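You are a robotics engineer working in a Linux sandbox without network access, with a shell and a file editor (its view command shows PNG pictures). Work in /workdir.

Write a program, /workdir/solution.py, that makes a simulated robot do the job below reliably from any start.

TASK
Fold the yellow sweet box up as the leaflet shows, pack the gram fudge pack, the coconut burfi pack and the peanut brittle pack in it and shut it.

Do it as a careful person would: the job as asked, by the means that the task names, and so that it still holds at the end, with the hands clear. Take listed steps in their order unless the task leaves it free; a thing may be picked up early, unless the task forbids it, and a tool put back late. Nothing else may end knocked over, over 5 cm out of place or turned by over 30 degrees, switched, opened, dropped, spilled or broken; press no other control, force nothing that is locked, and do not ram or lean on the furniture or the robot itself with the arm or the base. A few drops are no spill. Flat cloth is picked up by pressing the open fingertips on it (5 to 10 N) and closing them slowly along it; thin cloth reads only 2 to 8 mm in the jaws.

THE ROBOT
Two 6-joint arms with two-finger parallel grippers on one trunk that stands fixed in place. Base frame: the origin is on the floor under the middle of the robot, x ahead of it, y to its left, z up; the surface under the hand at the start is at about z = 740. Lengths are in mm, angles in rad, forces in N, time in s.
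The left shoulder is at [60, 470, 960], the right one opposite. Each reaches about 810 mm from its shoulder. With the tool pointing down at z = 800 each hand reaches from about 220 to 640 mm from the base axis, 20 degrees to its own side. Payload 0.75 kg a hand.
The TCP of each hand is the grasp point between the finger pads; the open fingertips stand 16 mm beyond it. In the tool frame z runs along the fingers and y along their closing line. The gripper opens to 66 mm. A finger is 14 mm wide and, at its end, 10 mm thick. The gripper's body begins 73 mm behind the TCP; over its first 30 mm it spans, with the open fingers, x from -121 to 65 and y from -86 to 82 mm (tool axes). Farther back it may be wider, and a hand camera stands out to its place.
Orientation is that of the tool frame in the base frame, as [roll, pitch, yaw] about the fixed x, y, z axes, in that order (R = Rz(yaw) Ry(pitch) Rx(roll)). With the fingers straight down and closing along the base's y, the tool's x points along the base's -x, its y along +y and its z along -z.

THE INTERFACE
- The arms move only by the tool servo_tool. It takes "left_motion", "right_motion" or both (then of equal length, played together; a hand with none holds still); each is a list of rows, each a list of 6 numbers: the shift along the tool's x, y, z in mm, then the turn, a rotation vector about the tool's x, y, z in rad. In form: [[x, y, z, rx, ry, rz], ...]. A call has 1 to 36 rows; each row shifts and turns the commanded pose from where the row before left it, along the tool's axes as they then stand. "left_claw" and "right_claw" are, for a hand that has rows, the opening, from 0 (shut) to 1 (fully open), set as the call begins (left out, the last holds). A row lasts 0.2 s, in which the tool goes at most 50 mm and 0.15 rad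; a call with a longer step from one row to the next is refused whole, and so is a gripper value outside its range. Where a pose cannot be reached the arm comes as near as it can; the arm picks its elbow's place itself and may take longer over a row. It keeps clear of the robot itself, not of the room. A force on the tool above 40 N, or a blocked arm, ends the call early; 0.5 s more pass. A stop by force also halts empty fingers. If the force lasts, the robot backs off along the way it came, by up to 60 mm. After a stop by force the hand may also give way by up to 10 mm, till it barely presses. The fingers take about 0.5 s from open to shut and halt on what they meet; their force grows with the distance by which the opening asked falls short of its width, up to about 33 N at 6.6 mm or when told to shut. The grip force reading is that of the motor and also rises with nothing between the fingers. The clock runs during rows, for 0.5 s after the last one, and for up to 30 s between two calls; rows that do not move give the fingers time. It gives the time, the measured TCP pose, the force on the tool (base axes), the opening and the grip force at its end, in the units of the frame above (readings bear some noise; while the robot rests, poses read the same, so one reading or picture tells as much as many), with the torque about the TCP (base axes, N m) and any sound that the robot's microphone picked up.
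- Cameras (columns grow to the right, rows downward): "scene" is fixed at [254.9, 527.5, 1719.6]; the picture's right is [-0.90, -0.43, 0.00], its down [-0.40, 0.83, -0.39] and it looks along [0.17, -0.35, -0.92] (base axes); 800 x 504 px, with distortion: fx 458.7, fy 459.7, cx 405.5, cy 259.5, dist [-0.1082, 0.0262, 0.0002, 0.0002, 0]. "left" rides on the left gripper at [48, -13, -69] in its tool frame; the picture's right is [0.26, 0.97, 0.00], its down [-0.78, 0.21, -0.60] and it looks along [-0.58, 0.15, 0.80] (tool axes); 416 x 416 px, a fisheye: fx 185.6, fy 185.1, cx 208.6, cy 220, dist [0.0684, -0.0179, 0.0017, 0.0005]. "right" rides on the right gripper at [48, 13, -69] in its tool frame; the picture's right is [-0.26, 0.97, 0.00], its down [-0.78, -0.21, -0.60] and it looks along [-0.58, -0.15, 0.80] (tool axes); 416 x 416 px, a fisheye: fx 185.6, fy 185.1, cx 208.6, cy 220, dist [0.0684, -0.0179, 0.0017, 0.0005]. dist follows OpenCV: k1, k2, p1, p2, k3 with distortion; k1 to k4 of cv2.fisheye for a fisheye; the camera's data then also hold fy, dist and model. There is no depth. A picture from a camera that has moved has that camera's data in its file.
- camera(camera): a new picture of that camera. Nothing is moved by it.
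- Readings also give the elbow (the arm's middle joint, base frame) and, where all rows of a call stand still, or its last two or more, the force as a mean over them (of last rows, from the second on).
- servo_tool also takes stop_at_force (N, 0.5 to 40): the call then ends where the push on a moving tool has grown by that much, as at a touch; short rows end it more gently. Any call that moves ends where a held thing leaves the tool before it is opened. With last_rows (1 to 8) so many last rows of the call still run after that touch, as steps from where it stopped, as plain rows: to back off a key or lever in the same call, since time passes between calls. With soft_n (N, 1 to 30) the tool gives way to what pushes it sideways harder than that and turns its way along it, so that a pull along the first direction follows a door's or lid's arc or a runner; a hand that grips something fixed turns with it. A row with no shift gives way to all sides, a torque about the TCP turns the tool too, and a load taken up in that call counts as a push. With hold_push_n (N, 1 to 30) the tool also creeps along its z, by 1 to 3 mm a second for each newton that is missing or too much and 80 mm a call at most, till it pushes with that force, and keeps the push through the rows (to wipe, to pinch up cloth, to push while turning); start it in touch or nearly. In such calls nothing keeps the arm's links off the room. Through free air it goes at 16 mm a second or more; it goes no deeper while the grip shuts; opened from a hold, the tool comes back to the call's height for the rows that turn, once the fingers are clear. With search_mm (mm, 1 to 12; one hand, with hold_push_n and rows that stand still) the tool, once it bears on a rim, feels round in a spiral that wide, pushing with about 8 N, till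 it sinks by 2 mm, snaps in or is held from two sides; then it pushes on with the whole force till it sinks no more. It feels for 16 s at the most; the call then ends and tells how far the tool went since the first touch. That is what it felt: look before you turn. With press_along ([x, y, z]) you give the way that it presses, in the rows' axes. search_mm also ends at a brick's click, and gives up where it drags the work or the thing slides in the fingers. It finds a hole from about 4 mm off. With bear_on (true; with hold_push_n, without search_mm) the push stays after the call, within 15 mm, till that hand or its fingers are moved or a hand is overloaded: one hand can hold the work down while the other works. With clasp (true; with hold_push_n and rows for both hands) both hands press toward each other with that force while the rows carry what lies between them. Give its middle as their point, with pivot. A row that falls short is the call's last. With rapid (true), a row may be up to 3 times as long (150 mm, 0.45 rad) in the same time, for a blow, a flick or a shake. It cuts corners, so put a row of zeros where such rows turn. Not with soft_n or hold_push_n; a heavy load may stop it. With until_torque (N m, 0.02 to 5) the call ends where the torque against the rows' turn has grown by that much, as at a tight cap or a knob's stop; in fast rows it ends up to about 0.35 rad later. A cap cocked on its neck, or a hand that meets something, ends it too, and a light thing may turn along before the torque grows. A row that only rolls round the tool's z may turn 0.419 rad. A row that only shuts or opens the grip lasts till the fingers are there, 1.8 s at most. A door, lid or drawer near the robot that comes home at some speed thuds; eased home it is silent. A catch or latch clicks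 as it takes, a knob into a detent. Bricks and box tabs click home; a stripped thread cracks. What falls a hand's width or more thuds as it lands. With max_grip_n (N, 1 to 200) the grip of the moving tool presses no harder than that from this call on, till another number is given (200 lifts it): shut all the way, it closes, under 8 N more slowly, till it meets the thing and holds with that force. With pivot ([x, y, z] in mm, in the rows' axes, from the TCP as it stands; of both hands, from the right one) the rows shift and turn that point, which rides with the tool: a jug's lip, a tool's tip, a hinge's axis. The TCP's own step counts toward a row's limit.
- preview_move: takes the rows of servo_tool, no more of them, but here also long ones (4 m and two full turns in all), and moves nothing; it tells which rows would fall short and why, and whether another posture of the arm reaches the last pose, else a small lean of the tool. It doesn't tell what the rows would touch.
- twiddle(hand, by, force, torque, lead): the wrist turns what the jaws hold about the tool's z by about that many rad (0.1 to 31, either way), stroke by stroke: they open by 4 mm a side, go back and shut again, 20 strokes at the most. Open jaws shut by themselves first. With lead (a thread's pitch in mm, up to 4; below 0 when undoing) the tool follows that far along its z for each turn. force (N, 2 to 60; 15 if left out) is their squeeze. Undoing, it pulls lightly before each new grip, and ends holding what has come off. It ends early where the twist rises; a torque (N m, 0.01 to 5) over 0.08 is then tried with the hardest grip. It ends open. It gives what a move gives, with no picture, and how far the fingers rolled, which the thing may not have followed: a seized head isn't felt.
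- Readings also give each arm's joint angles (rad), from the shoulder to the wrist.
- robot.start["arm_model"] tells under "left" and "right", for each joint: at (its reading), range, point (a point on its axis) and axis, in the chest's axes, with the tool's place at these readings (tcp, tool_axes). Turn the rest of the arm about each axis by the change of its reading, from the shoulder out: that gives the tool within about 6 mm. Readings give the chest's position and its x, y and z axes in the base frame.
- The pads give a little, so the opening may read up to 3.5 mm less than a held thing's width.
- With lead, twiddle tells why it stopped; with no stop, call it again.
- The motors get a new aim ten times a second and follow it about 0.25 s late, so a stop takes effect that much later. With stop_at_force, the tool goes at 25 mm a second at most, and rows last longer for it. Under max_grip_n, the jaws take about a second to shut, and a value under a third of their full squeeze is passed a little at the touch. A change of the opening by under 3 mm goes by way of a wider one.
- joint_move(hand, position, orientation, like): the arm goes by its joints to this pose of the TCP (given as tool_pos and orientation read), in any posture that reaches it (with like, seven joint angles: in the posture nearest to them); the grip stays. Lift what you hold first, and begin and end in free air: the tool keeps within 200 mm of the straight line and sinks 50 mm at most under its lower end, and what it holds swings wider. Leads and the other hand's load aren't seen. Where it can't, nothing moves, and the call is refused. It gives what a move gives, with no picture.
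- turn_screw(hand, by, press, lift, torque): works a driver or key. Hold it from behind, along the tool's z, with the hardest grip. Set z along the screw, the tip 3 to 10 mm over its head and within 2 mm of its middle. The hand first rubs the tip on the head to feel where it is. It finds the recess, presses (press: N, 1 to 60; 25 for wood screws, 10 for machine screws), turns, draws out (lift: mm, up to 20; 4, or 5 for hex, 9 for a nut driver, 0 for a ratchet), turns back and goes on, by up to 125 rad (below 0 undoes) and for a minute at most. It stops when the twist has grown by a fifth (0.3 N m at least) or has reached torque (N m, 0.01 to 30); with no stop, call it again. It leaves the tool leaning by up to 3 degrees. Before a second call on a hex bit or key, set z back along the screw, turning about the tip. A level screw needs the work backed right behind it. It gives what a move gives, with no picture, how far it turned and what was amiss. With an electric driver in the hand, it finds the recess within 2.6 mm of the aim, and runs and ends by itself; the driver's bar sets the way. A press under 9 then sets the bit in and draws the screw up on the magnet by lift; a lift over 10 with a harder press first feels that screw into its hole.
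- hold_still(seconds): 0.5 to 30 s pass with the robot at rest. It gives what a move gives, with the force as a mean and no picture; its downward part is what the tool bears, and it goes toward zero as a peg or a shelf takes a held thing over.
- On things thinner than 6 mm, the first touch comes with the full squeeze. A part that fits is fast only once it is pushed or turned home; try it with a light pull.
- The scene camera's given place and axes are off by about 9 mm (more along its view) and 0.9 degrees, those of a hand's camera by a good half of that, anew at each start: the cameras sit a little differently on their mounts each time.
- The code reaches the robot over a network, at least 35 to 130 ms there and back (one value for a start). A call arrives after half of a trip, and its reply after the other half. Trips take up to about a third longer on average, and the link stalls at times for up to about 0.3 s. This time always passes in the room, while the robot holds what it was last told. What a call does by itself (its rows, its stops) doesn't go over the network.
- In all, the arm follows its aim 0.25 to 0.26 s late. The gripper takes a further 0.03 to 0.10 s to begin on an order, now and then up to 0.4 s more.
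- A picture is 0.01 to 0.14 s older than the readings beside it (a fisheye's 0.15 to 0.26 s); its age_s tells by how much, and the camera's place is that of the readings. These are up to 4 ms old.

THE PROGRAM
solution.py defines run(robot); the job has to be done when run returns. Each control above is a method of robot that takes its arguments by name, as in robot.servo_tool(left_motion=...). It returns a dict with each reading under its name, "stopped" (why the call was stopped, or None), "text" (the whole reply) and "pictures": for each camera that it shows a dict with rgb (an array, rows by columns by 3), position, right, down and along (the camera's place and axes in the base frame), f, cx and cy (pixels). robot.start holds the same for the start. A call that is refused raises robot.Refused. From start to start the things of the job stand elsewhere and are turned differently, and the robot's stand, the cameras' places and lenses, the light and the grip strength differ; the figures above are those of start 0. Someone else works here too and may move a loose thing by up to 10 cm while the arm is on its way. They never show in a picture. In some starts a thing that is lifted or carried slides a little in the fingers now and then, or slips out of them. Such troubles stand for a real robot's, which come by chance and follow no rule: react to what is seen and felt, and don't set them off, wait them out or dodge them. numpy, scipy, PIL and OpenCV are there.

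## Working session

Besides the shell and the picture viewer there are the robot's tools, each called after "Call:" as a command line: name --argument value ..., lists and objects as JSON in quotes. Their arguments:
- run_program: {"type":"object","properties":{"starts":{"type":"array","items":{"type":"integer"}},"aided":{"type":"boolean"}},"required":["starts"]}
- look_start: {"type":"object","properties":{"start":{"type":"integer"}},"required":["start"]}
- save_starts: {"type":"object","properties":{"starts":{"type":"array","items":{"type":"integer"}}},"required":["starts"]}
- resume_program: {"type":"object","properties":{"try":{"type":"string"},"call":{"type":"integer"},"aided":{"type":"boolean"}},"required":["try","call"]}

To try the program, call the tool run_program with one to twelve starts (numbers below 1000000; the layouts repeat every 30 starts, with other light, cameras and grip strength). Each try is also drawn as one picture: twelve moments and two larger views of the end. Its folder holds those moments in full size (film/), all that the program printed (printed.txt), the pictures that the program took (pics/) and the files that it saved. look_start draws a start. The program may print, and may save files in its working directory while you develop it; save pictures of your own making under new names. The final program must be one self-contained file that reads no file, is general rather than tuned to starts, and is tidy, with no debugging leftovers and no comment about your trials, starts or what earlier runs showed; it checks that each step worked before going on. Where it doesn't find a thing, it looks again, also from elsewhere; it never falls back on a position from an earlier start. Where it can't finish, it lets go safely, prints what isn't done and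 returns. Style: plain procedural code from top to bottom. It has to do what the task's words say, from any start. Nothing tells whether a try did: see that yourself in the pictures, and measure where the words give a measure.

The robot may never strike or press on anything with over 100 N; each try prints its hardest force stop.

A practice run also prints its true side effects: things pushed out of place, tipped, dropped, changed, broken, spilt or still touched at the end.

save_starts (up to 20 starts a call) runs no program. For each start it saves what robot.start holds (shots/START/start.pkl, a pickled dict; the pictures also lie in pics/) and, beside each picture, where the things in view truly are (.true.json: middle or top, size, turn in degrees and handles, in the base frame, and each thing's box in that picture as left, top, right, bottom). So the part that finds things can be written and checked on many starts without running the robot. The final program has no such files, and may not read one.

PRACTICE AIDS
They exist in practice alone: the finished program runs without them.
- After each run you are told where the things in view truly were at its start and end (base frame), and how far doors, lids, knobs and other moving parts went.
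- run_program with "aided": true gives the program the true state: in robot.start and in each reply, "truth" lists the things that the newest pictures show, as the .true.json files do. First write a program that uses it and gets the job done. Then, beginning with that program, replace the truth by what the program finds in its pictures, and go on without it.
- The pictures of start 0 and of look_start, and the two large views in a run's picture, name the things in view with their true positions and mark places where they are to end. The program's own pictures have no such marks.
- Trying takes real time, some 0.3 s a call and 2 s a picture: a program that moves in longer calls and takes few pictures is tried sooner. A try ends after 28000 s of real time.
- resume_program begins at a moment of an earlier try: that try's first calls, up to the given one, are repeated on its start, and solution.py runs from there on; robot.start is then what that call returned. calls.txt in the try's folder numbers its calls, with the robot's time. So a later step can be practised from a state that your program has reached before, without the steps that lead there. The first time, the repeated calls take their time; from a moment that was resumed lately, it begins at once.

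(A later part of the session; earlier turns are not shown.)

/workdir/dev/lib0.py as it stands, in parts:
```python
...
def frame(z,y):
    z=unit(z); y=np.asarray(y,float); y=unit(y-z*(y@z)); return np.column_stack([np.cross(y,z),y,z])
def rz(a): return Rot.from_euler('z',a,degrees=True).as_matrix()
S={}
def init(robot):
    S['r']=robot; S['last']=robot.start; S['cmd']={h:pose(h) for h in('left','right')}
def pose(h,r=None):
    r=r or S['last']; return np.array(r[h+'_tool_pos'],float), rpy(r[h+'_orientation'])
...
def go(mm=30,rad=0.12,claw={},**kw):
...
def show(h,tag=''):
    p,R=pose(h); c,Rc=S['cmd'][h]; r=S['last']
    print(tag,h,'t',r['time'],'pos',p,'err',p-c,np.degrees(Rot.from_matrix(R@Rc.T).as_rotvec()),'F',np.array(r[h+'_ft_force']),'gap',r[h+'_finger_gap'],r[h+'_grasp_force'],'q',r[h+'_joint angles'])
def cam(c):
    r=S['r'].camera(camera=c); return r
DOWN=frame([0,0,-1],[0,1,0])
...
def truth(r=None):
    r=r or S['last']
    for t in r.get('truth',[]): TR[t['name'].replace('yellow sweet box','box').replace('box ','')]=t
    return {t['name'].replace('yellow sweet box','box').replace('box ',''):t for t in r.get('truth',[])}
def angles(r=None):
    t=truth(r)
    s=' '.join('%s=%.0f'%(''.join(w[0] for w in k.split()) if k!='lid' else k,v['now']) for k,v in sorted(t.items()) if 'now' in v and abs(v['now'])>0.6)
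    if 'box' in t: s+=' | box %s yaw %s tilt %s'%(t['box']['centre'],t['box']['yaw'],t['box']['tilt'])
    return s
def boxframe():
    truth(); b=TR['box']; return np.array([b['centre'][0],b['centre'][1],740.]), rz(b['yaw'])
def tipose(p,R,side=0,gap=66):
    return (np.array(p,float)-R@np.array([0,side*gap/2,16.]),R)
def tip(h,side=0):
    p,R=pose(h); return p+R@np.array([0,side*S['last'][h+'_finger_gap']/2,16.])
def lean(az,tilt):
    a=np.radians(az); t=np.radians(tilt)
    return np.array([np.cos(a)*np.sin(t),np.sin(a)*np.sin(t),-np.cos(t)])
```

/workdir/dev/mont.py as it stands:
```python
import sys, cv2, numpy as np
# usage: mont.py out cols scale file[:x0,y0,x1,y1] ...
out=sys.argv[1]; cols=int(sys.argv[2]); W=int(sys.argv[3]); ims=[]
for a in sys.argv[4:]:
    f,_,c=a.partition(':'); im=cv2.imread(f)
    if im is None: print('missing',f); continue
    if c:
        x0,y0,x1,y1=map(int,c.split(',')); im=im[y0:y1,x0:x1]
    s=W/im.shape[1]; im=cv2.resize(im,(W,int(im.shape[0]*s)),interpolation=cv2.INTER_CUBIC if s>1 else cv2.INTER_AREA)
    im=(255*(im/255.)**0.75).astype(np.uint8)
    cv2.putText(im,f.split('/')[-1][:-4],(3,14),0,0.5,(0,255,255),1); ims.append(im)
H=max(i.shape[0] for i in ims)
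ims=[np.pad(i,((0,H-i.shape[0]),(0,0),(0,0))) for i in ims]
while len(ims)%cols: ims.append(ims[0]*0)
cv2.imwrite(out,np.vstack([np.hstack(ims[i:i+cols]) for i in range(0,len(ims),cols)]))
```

```bash
cd /workdir; head -11 runs/004_start28/printed.txt | cut -c1-220; cat >> dev/lib0.py <<'E'
SH={'left':np.array([60.,470,960]),'right':np.array([60.,-470,960])}
SG={'left':-1.,'right':1.}
QLO=np.array([-3.054,-1.815,0.035,-3.054,-1.8326,-3.054]); QHI=np.array([3.054,1.2217,3.107,3.054,2.199,3.054])
def Rx(a): c,s=np.cos(a),np.sin(a); return np.array([[1,0,0],[0,c,-s],[0,s,c]])
def Ry(a): c,s=np.cos(a),np.sin(a); return np.array([[c,0,s],[0,1,0],[-s,0,c]])
def Rz(a): c,s=np.cos(a),np.sin(a); return np.array([[c,-s,0],[s,c,0],[0,0,1]])
def fk(h,q,full=False):
    s=SG[h]; R=Rz(s*q[0])@Ry(q[1]); e=SH[h]+R@[59.55,0,300]; R=R@Ry(q[2]); w=e+R@[0,0,300]
    R=R@Rz(s*q[3])@Ry(q[4])@Rz(s*q[5]); p=w+R@[0,0,199.7]
    return (p,R,e,w) if full else (p,R)
def ik(h,p,R,flip=False):
    s=SG[h]; w=p-R[:,2]*199.7-SH[h]; a=np.arctan2(w[1],w[0]); r=np.hypot(w[0],w[1]); d=np.linalg.norm(w)
    L1=np.hypot(59.55,300); o=np.arctan2(59.55,300); c=(d*d-L1*L1-9e4)/(600*L1)
    if abs(c)>1: return None
    b=np.arccos(c); q1=np.arctan2(r,w[2])-np.arctan2(300*np.sin(b),L1+300*c)-o; q2=b+o
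    M=(Rz(a)@Ry(q1+q2)).T@R; g=-1 if flip else 1
    return np.array([s*a,q1,q2,s*np.arctan2(g*M[1,2],g*M[0,2]),g*np.arccos(np.clip(M[2,2],-1,1)),s*np.arctan2(g*M[2,1],-g*M[2,0])])
def qnow(h,r=None):
    q=(r or S['last'])[h+'_joint angles']; return np.array([q[0],q[1],q[3],q[4],q[5],q[6]])
def feas(h,p,R):
    q=ik(h,p,R); return q is not None and (q>QLO+0.05).all() and (q<QHI-0.05).all()
E
cat > tmp/t.py <<'E'
exec(open('dev/lib0.py').read())
np.set_printoptions(precision=3)
for i in range(3):
  s=pickle.load(open(f'shots/{i}/start.pkl','rb'))
  for h in('left','right'):
    q=qnow(h,s); p,R=pose(h,s); p2,R2=fk(h,q); print(p-p2,Rot.from_matrix(R@R2.T).as_rotvec(),ik(h,p,R)-q)
print(fk('right',[0.918, 0.801, 0.822, 0.298, 1.155, -0.721]),frame([0,0.5,-1],[-1,0,0]))
print(fk('left',[0.377, 0.4, 1.325, 0.171, 1.864, 0.389]),frame([-0.5,0,-1],[0,1,0]))
E
python3 tmp/t.py
```

```text
 right t 5.8 pos [358.5 124.1 813.9] err [-1.9 -3.3  2.6] [-0.6 -0.3  0.1] F [ -7.1 -12.2   4. ] gap 0.0 24.3 q [1.089, 0.866, 0.0, 1.241, 0.197, 0.264, -0.271]
20 [364.1 136.6 762. ] right t 7.4 pos [359.6 126.2 773.3] err [-0.8 -1.2  2. ] [-0.2 -0.3 -0.1] F [ -8.  -11.2   5.1] gap 0.0 24.2 q [1.089, 0.955, 0.0, 1.216, 0.265, 0.195, -0.335]
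14 [364.  136.7 757. ] right t 8.2 pos [359.5 126.3 768.3] err [-0.9 -1.1  3. ] [-0.1 -0.3 -0.2] F [-7.8 -8.7  6. ] gap 0.0 24.2 q [1.091, 0.965, 0.0, 1.216, 0.283, 0.185, -0.351]
10 [363.8 136.1 752.1] right t 9.0 pos [359.3 125.7 763.4] err [-1.1 -1.7  2.1] [-0.2 -0.2 -0. ] F [ -7.1 -10.    5.1] gap 0.0 24.4 q [1.091, 0.974, 0.0, 1.215, 0.293, 0.178, -0.363]
6 [363.7 136.6 748.4] right t 9.8 pos [359.2 126.2 759.7] err [-1.2 -1.2  2.4] [-0.2 -0.2 -0. ] F [ -7.6 -10.3   5.9] gap 0.0 24.5 q [1.091, 0.984, 0.0, 1.21, 0.302, 0.175, -0.374]
2 [364.1 137.8 746.8] right t 10.6 pos [359.6 127.4 758.1] err [-0.8  0.   4.8] [ 0.1 -0.3 -0. ] F [-3.9 -6.5  5.4] gap 0.0 24.2 q [1.091, 0.991, 0.0, 1.204, 0.318, 0.168, -0.387]
-2 [364.6 139.4 746.8] right t 11.4 pos [360.1 128.9 758. ] err [-0.3  1.5  8.7] [ 0.3 -0.5  0.1] F [-6.4 -8.8  7.2] gap 0.0 24.0 q [1.091, 0.997, 0.0, 1.196, 0.33, 0.169, -0.403]
-6 [365.6 141.5 746.5] right t 12.3 pos [361.1 130.9 757.6] err [ 0.7  3.5 12.3] [ 0.7 -0.6  0. ] F [ -7.5 -10.4  10.3] gap 0.0 24.2 q [1.091, 1.004, 0.0, 1.187, 0.339, 0.164, -0.408]
-10 [366.2 142.5 746.4] right t 13.1 pos [361.7 131.9 757.5] err [ 1.3  4.5 16.2] [ 1.  -0.6  0.1] F [-7.9 -9.6 11. ] gap 0.0 24.0 q [1.091, 1.007, 0.0, 1.183, 0.349, 0.159, -0.419]
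-14 [367.2 143.6 746.6] right t 13.9 pos [362.6 132.9 757.6] err [ 2.2  5.5 20.3] [ 1.3 -0.9  0. ] F [-5.6 -7.2 12. ] gap 0.0 24.2 q [1.089, 1.009, 0.0, 1.182, 0.37, 0.148, -0.442]
 left t 18.4 pos [360.7 405.6 895.1] err [-21.6  20.6  40.5] [-2.7 15.6 37.4] F [-6.5 -0.9  1.1] gap 65.8 0.0 q [-0.147, -0.154, 0.0, 2.531, 1.079, 0.66, -3.053]
[0.24  0.078 0.337] [ 0.    -0.003  0.001] [ 0.    -0.001  0.    -0.001 -0.001  0.002]
[ 0.411 -0.276 -0.085] [-0.001 -0.001 -0.002] [-0.001 -0.     0.001 -0.001 -0.     0.001]
[-0.634 -0.279 -0.216] [-0.    -0.001  0.001] [ 0.002 -0.002  0.003  0.    -0.002  0.003]
[ 0.426 -0.274 -0.719] [-0.001 -0.001 -0.001] [-0.    -0.     0.003 -0.001 -0.002  0.   ]
[-0.195 -0.187  0.191] [-0.001  0.    -0.   ] [ 0.    -0.    -0.     0.001  0.001 -0.   ]
[ 0.434 -0.053  0.316] [ 0.001 -0.002 -0.001] [-0.    -0.001 -0.    -0.001 -0.001  0.001]
(array([398.78 ,  61.371, 931.779]), array([[-0.002, -1.   ,  0.004],
       [-0.894,  0.003,  0.447],
       [-0.447, -0.003, -0.894]])) [[-0.    -1.     0.   ]
 [-0.894  0.     0.447]
 [-0.447  0.    -0.894]]
(array([403.334, 299.072, 989.762]), array([[-0.888,  0.002, -0.46 ],
       [-0.002,  1.   ,  0.007],
       [ 0.46 ,  0.007, -0.888]])) [[-0.894  0.    -0.447]
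 [ 0.     1.     0.   ]
 [ 0.447  0.    -0.894]]
```

```bash
cd /workdir; cat > dev/e2.py <<'E'
def run(robot):
    init(robot)
    go(left=([300,480,1000],DOWN),right=([300,-100,1000],DOWN))
    truth(cam('scene'))
    c,B=boxframe(); W=lambda x,y,z: c+B@np.array([x,y,z])
    Rr=frame(lean(67,45),[-1,0.4,0])
    go(right=tipose(W(70,0,60),Rr),claw={'right':0}); show('right')
    go(right=tipose(W(70,0,-15),Rr),mm=10); show('right')
    Rl=frame(lean(-71,48),[0,0,-1])
    print(ik('left',*tipose(W(-170,97,0),Rl,1)))
    go(left=tipose(W(-170,97,80),Rl,1)); show('left')
    for z in [20,14,10,6,2,-2,-6]:
        r=go(left=tipose(W(-170,97,z),Rl,1),mm=8); print(z,B.T@(tip('left',1)-c),r['left_ft_force'])
    cam('left'); cam('scene')
    for x in range(-165,-100,5):
        r=go(left=tipose(W(x,97,-6),Rl,1),mm=3); print(x,B.T@(tip('left',1)-c),r['left_ft_force'],angles())
        if x in(-150,-135): cam('left')
    cam('left'); print(angles(cam('scene')))
E
cat dev/lib0.py dev/e2.py > solution.py
```

```text
(no output)
```

Call:
run_program --starts '[28]' --aided true

```text
start 28: the program ran to its end; ended at 31 s after 31 calls; force stops 1, the hardest at 46 N; side effects: sweet box is still touched; picture: runs/005_start28/film.png
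truly, at the start (base frame, mm): yellow sweet box middle [342.0, 204.0, 741.0], turned -71.0 degrees; gram fudge pack middle [558.0, -57.0, 753.0], turned 117.0 degrees; yellow sweet box inside top [345.0, 205.0, 742.0], turned -71.0 degrees; coconut burfi pack middle [489.0, -88.0, 753.0], turned 112.0 degrees; peanut brittle pack middle [421.0, -119.0, 753.0], turned 116.0 degrees; yellow sweet box right inner wall middle [410.0, 5.0, 741.0], turned to 0.0 degrees (shut 90.0, open 0.0); yellow sweet box right wall top middle [398.0, 41.0, 741.0], turned to 0.0 degrees (shut 90.0, open 0.0); yellow sweet box right front ear middle [290.0, 58.0, 741.0], turned to -0.0 degrees (shut 90.0, open 0.0); yellow sweet box right outer wall middle [385.0, 78.0, 741.0], turned to 0.0 degrees (shut 90.0, open 0.0); small steel tray middle [489.0, -88.0, 744.0], turned 115.0 degrees; yellow sweet box back wall middle [434.0, 236.0, 741.0], turned to -0.0 degrees (shut 90.0, open 0.0); yellow sweet box right back ear middle [472.0, 120.0, 741.0], turned to 0.0 degrees (shut 90.0, open 0.0); yellow sweet box front wall middle [250.0, 172.0, 741.0], turned to 0.0 degrees (shut 90.0, open 0.0); yellow sweet box left outer wall middle [298.0, 330.0, 741.0], turned to -0.0 degrees (shut 90.0, open 0.0); yellow sweet box left back ear middle [393.0, 351.0, 741.0], turned to 0.0 degrees (shut 90.0, open 0.0); yellow sweet box left front ear middle [211.0, 288.0, 741.0], turned to -0.0 degrees (shut 90.0, open 0.0)
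truly, at the end (base frame, mm): yellow sweet box middle [345.0, 197.0, 741.0], turned -72.0 degrees; gram fudge pack middle [558.0, -59.0, 753.0], turned 117.0 degrees; yellow sweet box inside top [349.0, 198.0, 742.0], turned -72.0 degrees; coconut burfi pack middle [490.0, -91.0, 753.0], turned 112.0 degrees; peanut brittle pack middle [422.0, -122.0, 753.0], turned 116.0 degrees; yellow sweet box left back ear middle [399.0, 342.0, 741.0], turned to -0.0 degrees (shut 90.0, open 0.0); yellow sweet box right outer wall middle [387.0, 70.0, 741.0], turned to 0.0 degrees (shut 90.0, open 0.0); yellow sweet box left outer wall middle [304.0, 324.0, 741.0], turned to 0.0 degrees (shut 90.0, open 0.0); yellow sweet box left lid wing middle [495.0, 366.0, 741.0], turned to 0.0 degrees (shut 90.0, open 0.0); yellow sweet box front wall middle [253.0, 167.0, 741.0], turned to 0.1 degrees (shut 90.0, open 0.0); yellow sweet box right front ear middle [291.0, 52.0, 741.0], turned to 0.0 degrees (shut 90.0, open 0.0); yellow sweet box right wall top middle [399.0, 33.0, 741.0], turned to 0.0 degrees (shut 90.0, open 0.0); yellow sweet box back wall middle [438.0, 227.0, 741.0], turned to -0.0 degrees (shut 90.0, open 0.0); yellow sweet box left wall top middle [292.0, 361.0, 741.0], turned to -0.0 degrees (shut 90.0, open 0.0); yellow sweet box right back ear middle [474.0, 111.0, 741.0], turned to 0.0 degrees (shut 90.0, open 0.0); yellow sweet box left inner wall middle [280.0, 398.0, 741.0], turned to -0.0 degrees (shut 90.0, open 0.0)
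truly, parts that move: yellow sweet box right inner wall turns from 90 (shut) to 0 (open) degrees: 0 at the start, 0 to 0 on the way, -0 at the end; yellow sweet box right wall top turns from 90 (shut) to 0 (open) degrees: 0 at the start, 0 to 0 on the way, 0 at the end; yellow sweet box right front ear turns from 90 (shut) to 0 (open) degrees: -0 at the start, -0 to -0 on the way, 0 at the end; yellow sweet box right outer wall turns from 90 (shut) to 0 (open) degrees: 0 at the start, 0 to 0 on the way, 0 at the end; yellow sweet box back wall turns from 90 (shut) to 0 (open) degrees: -0 at the start, -0 to -0 on the way, -0 at the end; yellow sweet box right back ear turns from 90 (shut) to 0 (open) degrees: 0 at the start, 0 to 0 on the way, 0 at the end; yellow sweet box front wall turns from 90 (shut) to 0 (open) degrees: 0 at the start, 0 to 0.1 on the way, 0.1 at the end; yellow sweet box left outer wall turns from 90 (shut) to 0 (open) degrees: -0 at the start, -0 to -0 on the way, 0 at the end
 right t 5.7 pos [358.1 124.8 814.2] err [-2.3 -2.6  2.9] [-0.5 -0.2  0.3] F [ -7.7 -11.8   3.2] gap 0.1 24.5 q [1.089, 0.866, 0.0, 1.237, 0.209, 0.267, -0.284]
 right t 7.9 pos [363.1 133.5 757.7] err [ 2.7  6.1 21.4] [ 1.4 -1.1  0.2] F [-7.9 -9.9 14. ] gap 0.1 24.2 q [1.089, 1.012, 0.0, 1.178, 0.377, 0.147, -0.452]
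[-0.2  0.5  2.4  1.4  0.8 -1.2]
 left t 10.2 pos [382.7 384.6 860.3] err [ 1.  -2.1  5.1] [-0.2 -0.9 -0.5] F [2.7 0.2 2.4] gap 65.8 0.1 q [-0.202, 0.188, 0.0, 2.372, 1.21, 0.918, -0.834]
20 [-165.8   96.    24. ] [-3.4, 0.7, 4.4]
14 [-165.8   94.9   17.4] [-5.3, 0.3, 4.7]
10 [-165.9   94.6   13.7] [-6.2, -0.1, 5.4]
6 [-165.8   94.7    9.6] [-8.1, -0.3, 8.0]
2 [-165.7   94.8    9.3] [-13.6, 3.7, 20.8]
-2 [-165.5   95.1    9.2] [-19.2, 6.7, 32.1]
STOP stopped in row 1 (left hand): the force on the tool passed its limit at 46 N (the readings are from after the stop); the commanded pose is now the measured one
-6 [-165.7   94.9    9.5] [-4.9, 0.6, 8.2]
-165 [-165.7   95.2    9.8] [-5.5, 9.6, 9.3]  | box [343.0, 207.0, 741.0] yaw -71.0 tilt 0
-160 [-165.    96.1    9.5] [-13.7, 18.0, 16.2]  | box [343.0, 207.0, 741.0] yaw -71.0 tilt 0
-155 [-160.7   97.3    9.6] [-15.1, 16.1, 15.4]  | box [343.0, 207.0, 741.0] yaw -71.0 tilt 0
-150 [-147.5   94.1   10.6] [-6.3, 0.8, 3.4]  | box [343.0, 207.0, 741.0] yaw -71.0 tilt 0
-145 [-142.    94.1   10.8] [-5.5, -0.6, 3.9]  | box [343.0, 207.0, 741.0] yaw -71.0 tilt 0
-140 [-137.9   95.8   11. ] [-6.1, 0.8, 5.1]  | box [343.0, 206.0, 741.0] yaw -71.0 tilt 0
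-135 [-132.9   96.5   11.7] [-6.2, 2.0, 5.9]  | box [344.0, 203.0, 741.0] yaw -72.0 tilt 0
-130 [-128.    96.3   12. ] [-6.6, 3.3, 6.5]  | box [345.0, 200.0, 741.0] yaw -72.0 tilt 0
-125 [-123.8   96.5   11.8] [-5.2, 4.9, 6.2]  | box [345.0, 197.0, 741.0] yaw -72.0 tilt 0
-120 [-118.   96.   12.] [-5.2, 2.7, 5.4]  | box [345.0, 197.0, 741.0] yaw -72.0 tilt 0
-115 [-112.    95.3   12.2] [-5.9, 1.2, 4.9]  | box [345.0, 197.0, 741.0] yaw -72.0 tilt 0
-110 [-107.    94.6   12.2] [-4.6, 1.5, 3.5]  | box [345.0, 197.0, 741.0] yaw -72.0 tilt 0
-105 [-102.9   94.9   12.3] [-5.5, 0.6, 4.6]  | box [345.0, 197.0, 741.0] yaw -72.0 tilt 0
 | box [345.0, 197.0, 741.0] yaw -72.0 tilt 0
```

```bash
cd /workdir/runs/005_start28/pics; ls *.png; python3 /workdir/dev/mont.py /workdir/tmp/a.png 3 520 $(ls *left.png | tail -4) $(ls *scene.png | tail -1):200,50,600,450
```

```text
000_left.png
000_right.png
000_scene.png
002_scene.png
015_left.png
016_scene.png
021_left.png
026_left.png
034_left.png
035_scene.png
```

View /workdir/tmp/a.png

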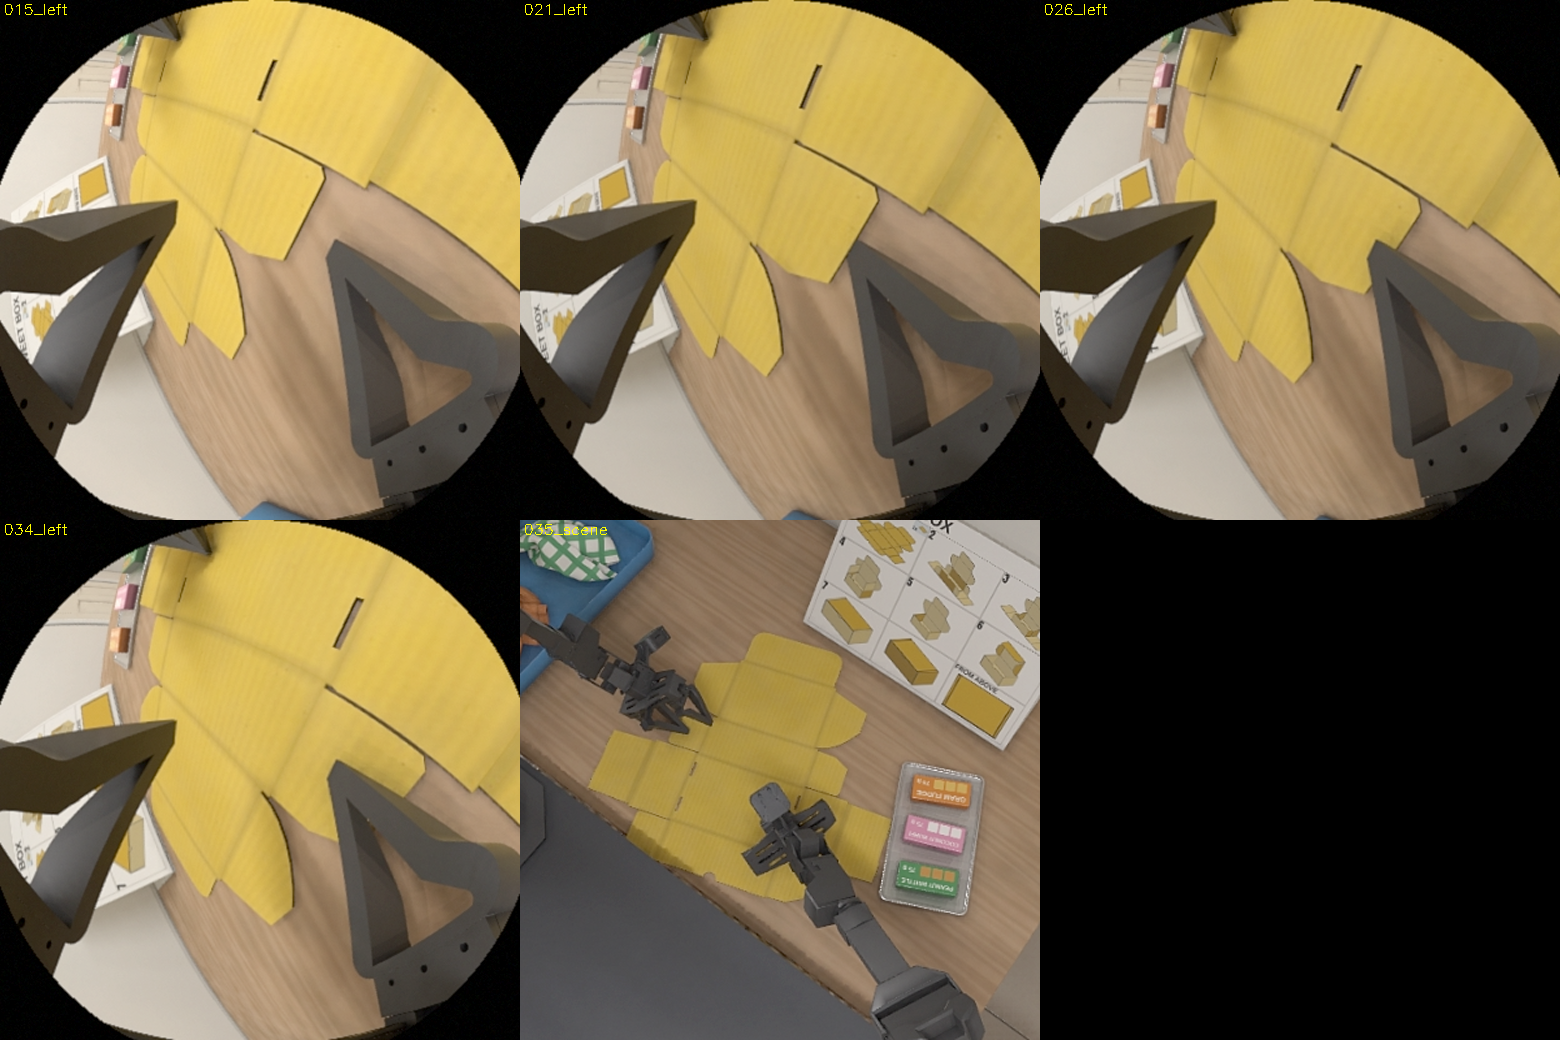

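```bash
cd /workdir; cat > dev/vis0.py <<'E'
import json,cv2,numpy as np
def loadpic(base):
    d=json.load(open(base+'.json')); d={k:(np.array(v) if isinstance(v,list) else v) for k,v in d.items()}
    d['rgb']=cv2.imread(base+'.png')[:,:,::-1].copy(); return d
def campose(pic):
    R=np.column_stack([pic['right'],pic['down'],pic['along']]); u,_,v=np.linalg.svd(R)
    return np.array(pic['position'],float),u@v
def project(pic,P,cp=None):
    c,R=cp or campose(pic); q=(np.asarray(P,float)-c)@R; k=pic['dist']
    if pic['model']=='fisheye':
        r=np.hypot(q[...,0],q[...,1])+1e-9; t=np.arctan2(r,q[...,2]); t2=t*t
        s=t*(1+t2*(k[0]+t2*(k[1]+t2*(k[2]+t2*k[3]))))/r; x=q[...,0]*s; y=q[...,1]*s
    else:
        z=np.maximum(q[...,2],1e-3); a=q[...,0]/z; b=q[...,1]/z; r2=np.minimum(a*a+b*b,3); s=1+r2*(k[0]+r2*(k[1]+r2*k[4]))
        x=a*s+2*k[2]*a*b+k[3]*(r2+2*a*a); y=b*s+k[2]*(r2+2*b*b)+2*k[3]*a*b
    return np.stack([pic['f']*x+pic['cx'],pic['fy']*y+pic['cy']],-1)
def rays(pic,uv,cp=None):
    c,R=cp or campose(pic); uv=np.asarray(uv,float); x=(uv[...,0]-pic['cx'])/pic['f']; y=(uv[...,1]-pic['cy'])/pic['fy']; k=pic['dist']
    if pic['model']=='fisheye':
        r=np.hypot(x,y)+1e-9; t=r.copy()
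        for _ in range(10): t2=t*t; t=r/(1+t2*(k[0]+t2*(k[1]+t2*(k[2]+t2*k[3]))))
        d=np.stack([x/r*np.sin(t),y/r*np.sin(t),np.cos(t)],-1)
    else:
        a,b=x,y
        for _ in range(10): r2=a*a+b*b; s=1+r2*(k[0]+r2*(k[1]+r2*k[4])); a=x/s; b=y/s
        d=np.stack([a,b,np.ones_like(a)],-1); d/=np.linalg.norm(d,axis=-1,keepdims=True)
    return d@R.T
def rectify(pic,c,B,xs,ys,cp=None,img=None):
    X,Y=np.meshgrid(xs,ys); P=c+X[...,None]*B[:,0]+Y[...,None]*B[:,1]
    uv=project(pic,P,cp).astype(np.float32)
    return cv2.remap(pic['rgb'] if img is None else img,uv[...,0],uv[...,1],cv2.INTER_CUBIC)
E
cat > tmp/t.py <<'E'
exec(open('dev/lib0.py').read()); exec(open('dev/vis0.py').read())
from scipy.optimize import least_squares
pic=loadpic('runs/003_start0/pics/016_left')
s=416/800
uv=np.array([[454,50],[330,228],[676,256],[562,386],[286,331]])*s-0.24
P=np.array([[95.5,-61,0],[95.5,61,0],[-95.5,-61,0],[-95.5,61,0],[94,133.8,0]])
c=np.array([347,310,742.]);B=rz(-107)
c0,R0=campose(pic)
f=lambda x:(c0+x[:3],Rot.from_rotvec(x[3:]/200).as_matrix()@R0)
r=least_squares(lambda x:np.r_[(project(pic,c+P@B.T,f(x))-uv).ravel(),x*0.03],np.zeros(6)); print(r.x,r.fun)
im=rectify(pic,c,B,np.arange(-260,260,1/3),np.arange(330,-150,-1/3),f(r.x)).copy()
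for x in range(-250,260,50): cv2.line(im,((x+260)*3,0),((x+260)*3,1440),(0,0,255),1); cv2.putText(im,str(x),((x+260)*3,12),0,0.5,(255,255,255))
for y in range(-150,330,50): cv2.line(im,(0,(330-y)*3),(1560,(330-y)*3),(0,0,255),1); cv2.putText(im,str(y),(0,(330-y)*3),0,0.5,(255,255,255))
pic=loadpic('runs/003_start0/pics/004_left')
uv=np.array([[332,96],[530,230],[590,165],[380,14],[260,233],[440,336]])*s-0.24
P=np.array([[94,133.8,0],[-94,133.8,0],[-95.5,61,0],[95.5,61,0],[87.5,251,0],[-87.5,251,0]])
c0,R0=campose(pic)
r=least_squares(lambda x:np.r_[(project(pic,c+P@B.T,f(x))-uv).ravel(),x*0.03],np.zeros(6)); print(r.x,r.fun)
im2=rectify(pic,c,B,np.arange(-260,260,1/3),np.arange(330,-150,-1/3),f(r.x)).copy()
for x in range(-250,260,50): cv2.line(im2,((x+260)*3,0),((x+260)*3,1440),(0,0,255),1); cv2.putText(im2,str(x),((x+260)*3,12),0,0.5,(255,255,255))
for y in range(-150,330,50): cv2.line(im2,(0,(330-y)*3),(1560,(330-y)*3),(0,0,255),1); cv2.putText(im2,str(y),(0,(330-y)*3),0,0.5,(255,255,255))
im[:630]=im2[:630]
cv2.imwrite('tmp/a.png',im[:,:,::-1])
E
python3 tmp/t.py
```

```text
[-6.8 -7.6 -4.9  1.4 -4.4  3.1] [-0.8 -0.   1.2  0.7 -0.2  1.5  1.4 -1.6 -1.7 -0.5 -0.2 -0.2 -0.1  0.  -0.1  0.1]
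[-8.2 -9.   5.6  3.2 -2.3  5.5] [-2.5 -0.9  1.3  0.9 -0.9  0.5  0.6  0.8  0.8 -0.8  0.7 -0.4 -0.2 -0.3  0.2  0.1 -0.1  0.2]
```

View /workdir/tmp/a.png

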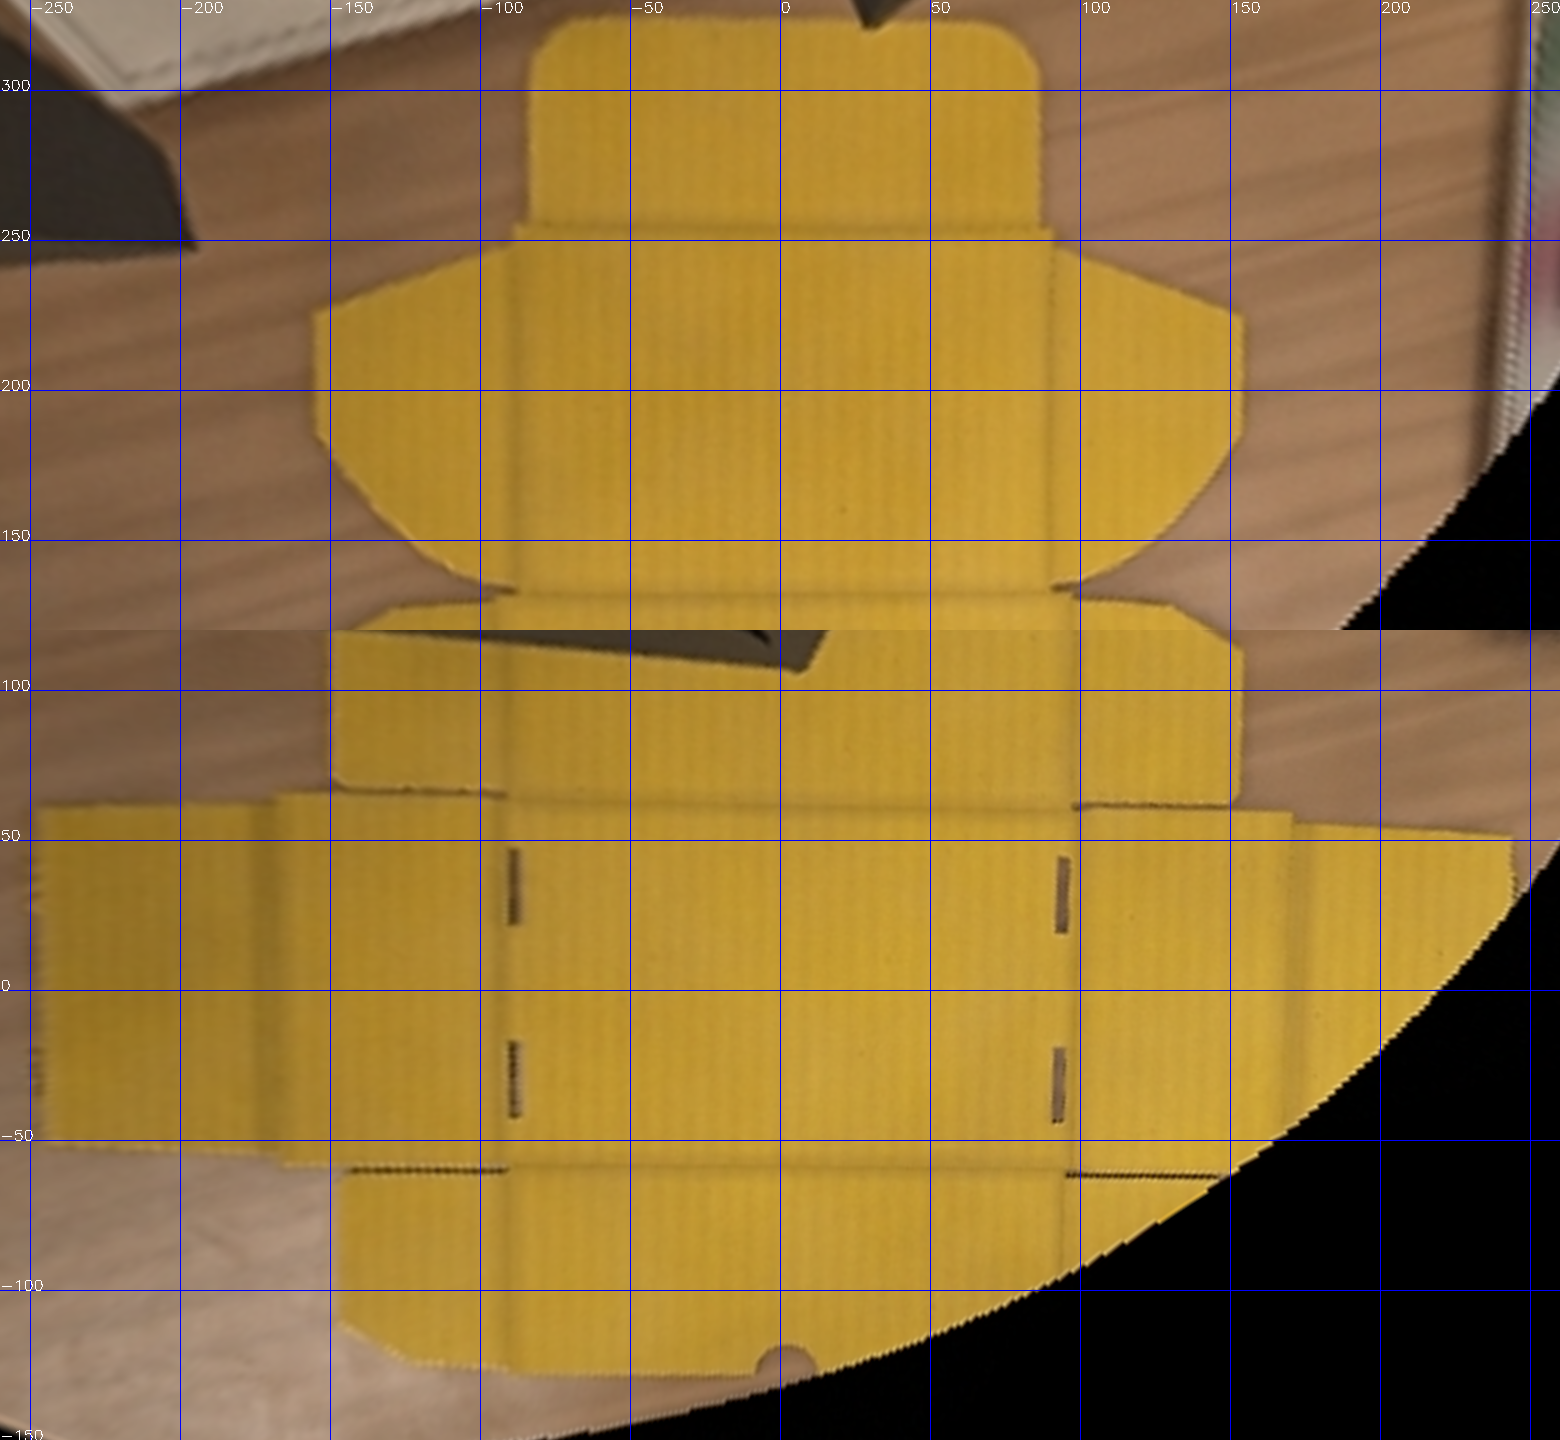

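```bash
cd /workdir; cat >> dev/vis0.py <<'E'
from scipy.optimize import least_squares
from scipy.spatial.transform import Rotation as Rot
from scipy.ndimage import map_coordinates
HALF=np.array([(10,-133),(94,-133),(129,-131),(151.5,-117),(151.5,-66),(151.5,-61),(169.5,-61),(169.5,-58.5),(246,-55.5),(246,55.5),(169.5,58.5),(169.5,61),(151.5,61),(151.5,66),(151.5,117),(129,131),(98,133),(98,137),(110,142),(126,154),(151.5,185),(151.5,226),(87.5,249),(87.5,254),(84,254),(84,302),(81,312),(75,318),(65,321),(0,321)],float)
def samples(poly,step=6,minlen=7):
    P=[];N=[];I=[]
    for i,(a,b) in enumerate(zip(poly[:-1],poly[1:])):
        L=np.linalg.norm(b-a)
        if L<minlen: continue
        n=max(1,int((L-3)/step)); t=(b-a)/L
        for s in (np.arange(n)+.5)/n*(L-3)+1.5: P.append(a+t*s); N.append([t[1],-t[0]]); I.append((i,s/L))
    return np.array(P),np.array(N),np.array(I)
def model(half=HALF):
    P,N,I=samples(half); P=np.vstack([P,P*[-1,1]]); N=np.vstack([N,N*[-1,1]])
    return np.c_[P,np.zeros(len(P))],np.c_[N,np.zeros(len(N))],np.vstack([I,I])
def yel(pic):
    if 'yel' not in pic:
        a=cv2.GaussianBlur(pic['rgb'].astype(np.float32),(0,0),0.7); pic['yel']=(a[...,1]-a[...,2])/(a[...,1]+a[...,2]+8); pic['lum']=a.max(-1)
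    return pic['yel']
def edges(pic,P,N,cp,rng):
    y=yel(pic); uv=project(pic,P,cp); T=np.cross(N,[0,0,1.]); t=project(pic,P+T,cp)-uv; n=np.c_[t[:,1],-t[:,0]]; n/=np.linalg.norm(n,axis=1,keepdims=True)+1e-9
    n*=np.sign(((project(pic,P+N,cp)-uv)*n).sum(1))[:,None]
    s=np.arange(-rng-2,rng+2.01,0.5); g=uv[:,None]+n[:,None]*s[None,:,None]
    v=map_coordinates(y,[g[...,1],g[...,0]],order=1); l=map_coordinates(pic['lum'],[g[...,1],g[...,0]],order=1)
    d=v[:,:-4]-v[:,4:]; d=np.where((np.minimum(l[:,:-4],l[:,4:])>0.5*np.maximum(l[:,:-4],l[:,4:]))&(v[:,:-4]>0.25)&(v[:,4:]>0.03),d,0)
    k=np.clip(d.argmax(1),1,d.shape[1]-2); i=np.arange(len(k)); a,b,c=d[i,k-1],d[i,k],d[i,k+1]
    off=s[2:-2][k]+0.5*np.clip(0.5*(a-c)/(a-2*b+c-1e-9),-1,1)
    ok=(b>0.08)&(b>=a)&(b>=c)&(a>0)&(c>0)
    return uv+n*off[:,None],n,ok
def fitcam(pic,P,N,cp0,rngs=(12,7,4,2.5,2.5),sig=(15,0.05),init=None):
    c0,R0=cp0; f=lambda x:(c0+x[:3]*sig[0],Rot.from_rotvec(x[3:]*sig[1]).as_matrix()@R0); x=np.zeros(6)
    if init is not None: x=np.r_[(init[0]-c0)/sig[0],Rot.from_matrix(init[1]@R0.T).as_rotvec()/sig[1]]
    for rng in rngs:
        e,n,ok=edges(pic,P,N,f(x),rng)
        res=lambda x:np.r_[((project(pic,P[ok],f(x))-e[ok])*n[ok]).sum(1),x*0.7]
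        r=least_squares(res,x,loss='cauchy',f_scale=max(0.5,rng/4)); x=r.x
    return f(x),e,ok,r.fun[:-6]
E
cat > tmp/t.py <<'E'
exec(open('dev/lib0.py').read()); exec(open('dev/vis0.py').read())
data=[]
for i in range(30):
    s=pickle.load(open(f'shots/{i}/start.pkl','rb'))
    th={}
    for c in ['scene','left','right']:
        for t in json.load(open(f'shots/{i}/pics/000_{c}.true.json'))['things']: th[t['name']]=t
    b=th['yellow sweet box']
    data.append((s['pictures']['left'],np.array(b['centre'])+[0,0,0.5],rz(b['yaw'])))
for n in ['004','007','009','016']: data.append((loadpic(f'runs/003_start0/pics/{n}_left'),np.array([347,310,741.5]),rz(-107)))
half=HALF.copy()
P,N,I=model(half); acc=[[] for _ in P]
for pic,c,B in data:
    cp0=campose(pic); cp,e,ok,res=fitcam(pic,c+P@B.T,N@B.T,cp0)
    print(ok.sum(),round(np.median(abs(res)),2),cp[0]-cp0[0],np.degrees(Rot.from_matrix(cp[1]@cp0[1].T).as_rotvec()))
    d=rays(pic,e,cp); Q=cp[0]+d*((c[2]-cp[0][2])/d[:,2])[:,None]; o=(((Q-c)@B-P)*N).sum(1)
    for j in np.where(ok)[0]: acc[j].append(o[j])
m=np.array([np.median(a) if len(a)>2 else np.nan for a in acc]); h=len(m)//2
for s in np.unique(I[:,0]).astype(int):
    k=np.where(I[:h,0]==s)[0]; print(half[s],half[s+1],np.nanmean([m[k],m[k+h]],0))
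E
python3 tmp/t.py 2>&1 | grep -v Warn
```

```text
239 0.43 [ 0.5 -3.6 -3.7] [-0.2  0.3  1.6]
232 0.43 [-8.8 -2.  -1.7] [ 1.1 -2.5 -0.7]
257 0.45 [-0.6 -7.2 -1.4] [2.6 0.3 0.1]
190 0.29 [ 6.5  4.1 -5.4] [-2.8  2.6  3.2]
249 0.29 [-6.1 -2.1  6.9] [-0.2  1.1  0.9]
214 0.33 [-2.7 -0.7 -1.4] [ 5.  -0.5 -1.8]
185 0.24 [ 0.9  0.2 -8.1] [ 4.  -3.9 -3.5]
241 0.27 [-10.   -4.4   6.8] [-0.1 -0.6 -1.2]
247 0.4 [ 0.6 -5.3 -0.2] [-0.1 -0.5  0.4]
243 0.32 [-3.1  7.1  8.3] [ 0.1  1.  -1.3]
193 0.29 [-5.2  0.   2.9] [-0.7 -1.  -2.9]
244 0.29 [  4.1   0.7 -24.1] [ 1.6 -3.5  0.7]
250 0.33 [-7.5  2.   3.9] [ 2.5 -0.8 -0.5]
255 0.46 [ 0.5  2.  -9.1] [-2.4  0.4  1.1]
194 0.3 [-4.9 -9.6 -0.1] [ 1.  -4.3 -2.5]
250 0.38 [-3.6 -0.4 -0.4] [-3.   1.1  0.8]
199 0.21 [ -1.2 -10.7  -3.3] [ 0.4 -0.5  3.1]
189 0.27 [-8.  -4.9 -3.1] [ 4.4 -4.1 -4.1]
153 0.32 [ 3.4  4.8 -2.8] [-0.4 -0.7 -2.1]
199 0.29 [-2.5  3.4  2.6] [-1.   0.   0.7]
270 0.31 [ 3.3 -4.9 -3.4] [0.7 0.7 5.7]
117 0.3 [-0.3  6.9 -1.4] [-0.1 -0.8  0.3]
234 0.33 [-6.5  3.6  5.7] [-1.   0.  -1.8]
203 0.31 [ 0.1  2.9 -3.3] [-0.9  0.8 -3.6]
208 0.36 [-7.5 -5.3 -1.6] [ 0.9 -0.6  1.5]
198 0.29 [-1.4  3.4  0.7] [-0.   2.2 -2.3]
228 0.27 [-6.5  2.7 -2.3] [-1.3  0.4 -1.8]
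190 0.22 [-6.8  3.9  3.1] [-0.3 -0.3 -3.2]
249 0.34 [ 0.5  1.6 -1.9] [-2.6 -0.2  2.8]
201 0.29 [-3.9  1.9 -2.2] [-3.1  1.   0.2]
161 0.26 [-3.2 -3.7 -0.8] [0.1 0.1 1.7]
92 0.18 [-0.4 -2.6  1.1] [-0.4  0.9  1.6]
205 0.39 [ 2.3 -5.8 -3.8] [ 0.7 -0.   1.2]
146 0.35 [ 1.3  1.3 -0.5] [-0.7  0.7  1.7]
[  10. -133.] [  94. -133.] [-0.3 -0.   0.1  0.4  0.4  0.2  0.3  0.2  0.4  0.3  0.3  0.1 -0.1]
[  94. -133.] [ 129. -131.] [-1.3 -1.6 -1.5 -1.8 -2.2]
[ 129. -131.] [ 151.5 -117. ] [-3.2 -2.5 -2.2]
[ 151.5 -117. ] [151.5 -66. ] [-1.  -0.3 -0.4 -0.4 -0.5 -0.5 -0.4 -0.8]
[151.5 -61. ] [169.5 -61. ] [1.4 1. ]
[169.5 -58.5] [246.  -55.5] [ 0.2  0.1  0.3  0.3  0.4  0.3  0.1  0.1  0.   0.1  0.1 -0.1]
[246.  -55.5] [246.   55.5] [-0.8 -0.   1.4  1.5  1.5  0.6 -0.3 -0.5 -0.4 -0.2 -0.3 -0.2  0.9  2.   2.1  2.   0.5 -0.3]
[246.   55.5] [169.5  58.5] [0.4 0.6 0.8 0.7 0.7 0.7 0.7 0.7 0.7 0.6 0.5 0.5]
[169.5  61. ] [151.5  61. ] [1.7 1.9]
[151.5  66. ] [151.5 117. ] [-0.4  0.  -0.1 -0.3 -0.2 -0.1  0.1 -0.4]
[151.5 117. ] [129. 131.] [-1.  -1.4 -1.9]
[129. 131.] [ 98. 133.] [-1.2 -1.  -1.6 -2.3]
[ 98. 137.] [110. 142.] [-0.3]
[110. 142.] [126. 154.] [0.8 0.7]
[126. 154.] [151.5 185. ] [ 0.6  0.7  0.8  0.7  0.3 -0.3]
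[151.5 185. ] [151.5 226. ] [-0.1  0.4  0.6  0.6  0.6  0. ]
[151.5 226. ] [ 87.5 249. ] [-0.4  0.1 -0.1 -0.2  0.1  0.  -0.1 -0.1 -0.1  0.1]
[ 84. 254.] [ 84. 302.] [ 0.5 -0.2 -0.4 -0.4 -0.2 -0.5 -1.1]
[ 84. 302.] [ 81. 312.] [-2.1]
[ 81. 312.] [ 75. 318.] [-2.2]
[ 75. 318.] [ 65. 321.] [-1.2]
[ 65. 321.] [  0. 321.] [0.  0.4 0.7 0.5 0.3 0.3 0.  0.  0.1 0.1]
```

```bash
cd /workdir; python3 - <<'E'
s=open('dev/vis0.py').read()
import re
s=re.sub(r'HALF=np.array\(.*\n','HALF=np.array([(10,-133.2),(94,-133.2),(94,-131.7),(128,-129.5),(151.2,-114.5),(151.2,-66),(151.5,-62.2),(169.5,-62.2),(169.5,-59),(245.7,-56),(245.7,-44),(247.6,-43),(247.6,-20),(245.7,-19),(245.7,19),(247.6,20),(247.6,43),(245.7,44),(245.7,56),(169.5,59),(169.5,62.2),(151.5,62.2),(151.2,66),(151.2,115),(128,130),(98,132),(98,137),(110,141.5),(126.5,153.5),(151.9,185),(151.9,226),(87.5,249),(87.5,254),(83.7,254),(83.7,300),(79.5,310.5),(73.5,316.5),(63,321.2),(0,321.2)],float)\n',s)
open('dev/vis0.py','w').write(s)
E
cat > tmp/t.py <<'E'
exec(open('dev/lib0.py').read()); exec(open('dev/vis0.py').read())
CAMP=np.array([48,-13,-69.]); 
s=pickle.load(open('shots/0/start.pkl','rb'))
for h in('left','right'):
    p,R=pose(h,s); c,Rc=campose(s['pictures'][h]); print(R.T@(c-p),np.round(R.T@Rc,3).tolist())
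p,R=pose('left',s); c,Rc=campose(s['pictures']['left']); CP,CR=R.T@(c-p),R.T@Rc
P,N,I=model()
ims=[]
for n,c,yaw in [('005_start28/pics/015_left',[343,207,741.5],-71),('005_start28/pics/026_left',[344,203,741.5],-72),('003_start0/pics/016_left',[347,310,741.5],-107)]:
    pic=loadpic('runs/'+n); c=np.array(c); B=rz(yaw); cp0=campose(pic)
    k=(P[:,0]<100)
    cp,e,ok,res=fitcam(pic,c+P[k]@B.T,N[k]@B.T,cp0,rngs=(20,12,7,4,2.5,2.5))
    print(ok.sum(),round(np.median(abs(res)),2),cp[0]-cp0[0],np.degrees(Rot.from_matrix(cp[1]@cp0[1].T).as_rotvec()))
    Rt=cp[1]@CR.T; pt=cp[0]-Rt@CP
    print('tip',B.T@(pt+Rt@[0,33,16]-c)+[0,0,1.5],'axes',np.round(Rt[2],2).tolist(),'rail',[(pt+Rt@[x,86,-73])[2]-740 for x in(-15,15)])
    im=cv2.resize(pic['rgb'],None,fx=3,fy=3,interpolation=cv2.INTER_CUBIC)
    for u in project(pic,c+P@B.T,cp): cv2.circle(im,tuple((u*3+1).astype(int)),1,(255,0,0),-1)
    g=0 if '016' in n else 33
    for x in(-5,5):
      for y in(-g,g):
        for z in (16,0):
          u=project(pic,np.array([x,y,z]),(CP,CR)); cv2.circle(im,tuple((u*3+1).astype(int)),2,(0,255,0),-1)
    ims.append(im[300:800,300:1000])
cv2.imwrite('tmp/a.png',np.hstack(ims)[:,:,::-1])
E
python3 tmp/t.py
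```

```text
[ 47.7 -12.4 -69. ] [[0.256, -0.776, -0.576], [0.967, 0.206, 0.152], [0.001, -0.596, 0.803]]
[ 47.   13.5 -69.8] [[-0.256, -0.776, -0.576], [0.967, -0.205, -0.154], [0.002, -0.596, 0.803]]
83 0.21 [ 3.7  7.9 -3. ] [0.6 2.1 4.2]
tip [-175.6   98.5    4.1] axes [0.04, -0.75, -0.66] rail [np.float64(23.04297528576683), np.float64(24.31359647489512)]
79 0.28 [ 5.8  7.7 -2.8] [0.6 2.2 3.8]
tip [-146.8   99.3    6.4] axes [0.04, -0.74, -0.67] rail [np.float64(25.75478938806225), np.float64(26.855388955838862)]
82 0.19 [ 8.6 -3.1 -1.8] [-0.1  1.4  2.7]
tip [  9.9  61.4 133.8] axes [0.04, 0.01, -1.0] rail [np.float64(222.4866162338226), np.float64(223.75231620851162)]
```

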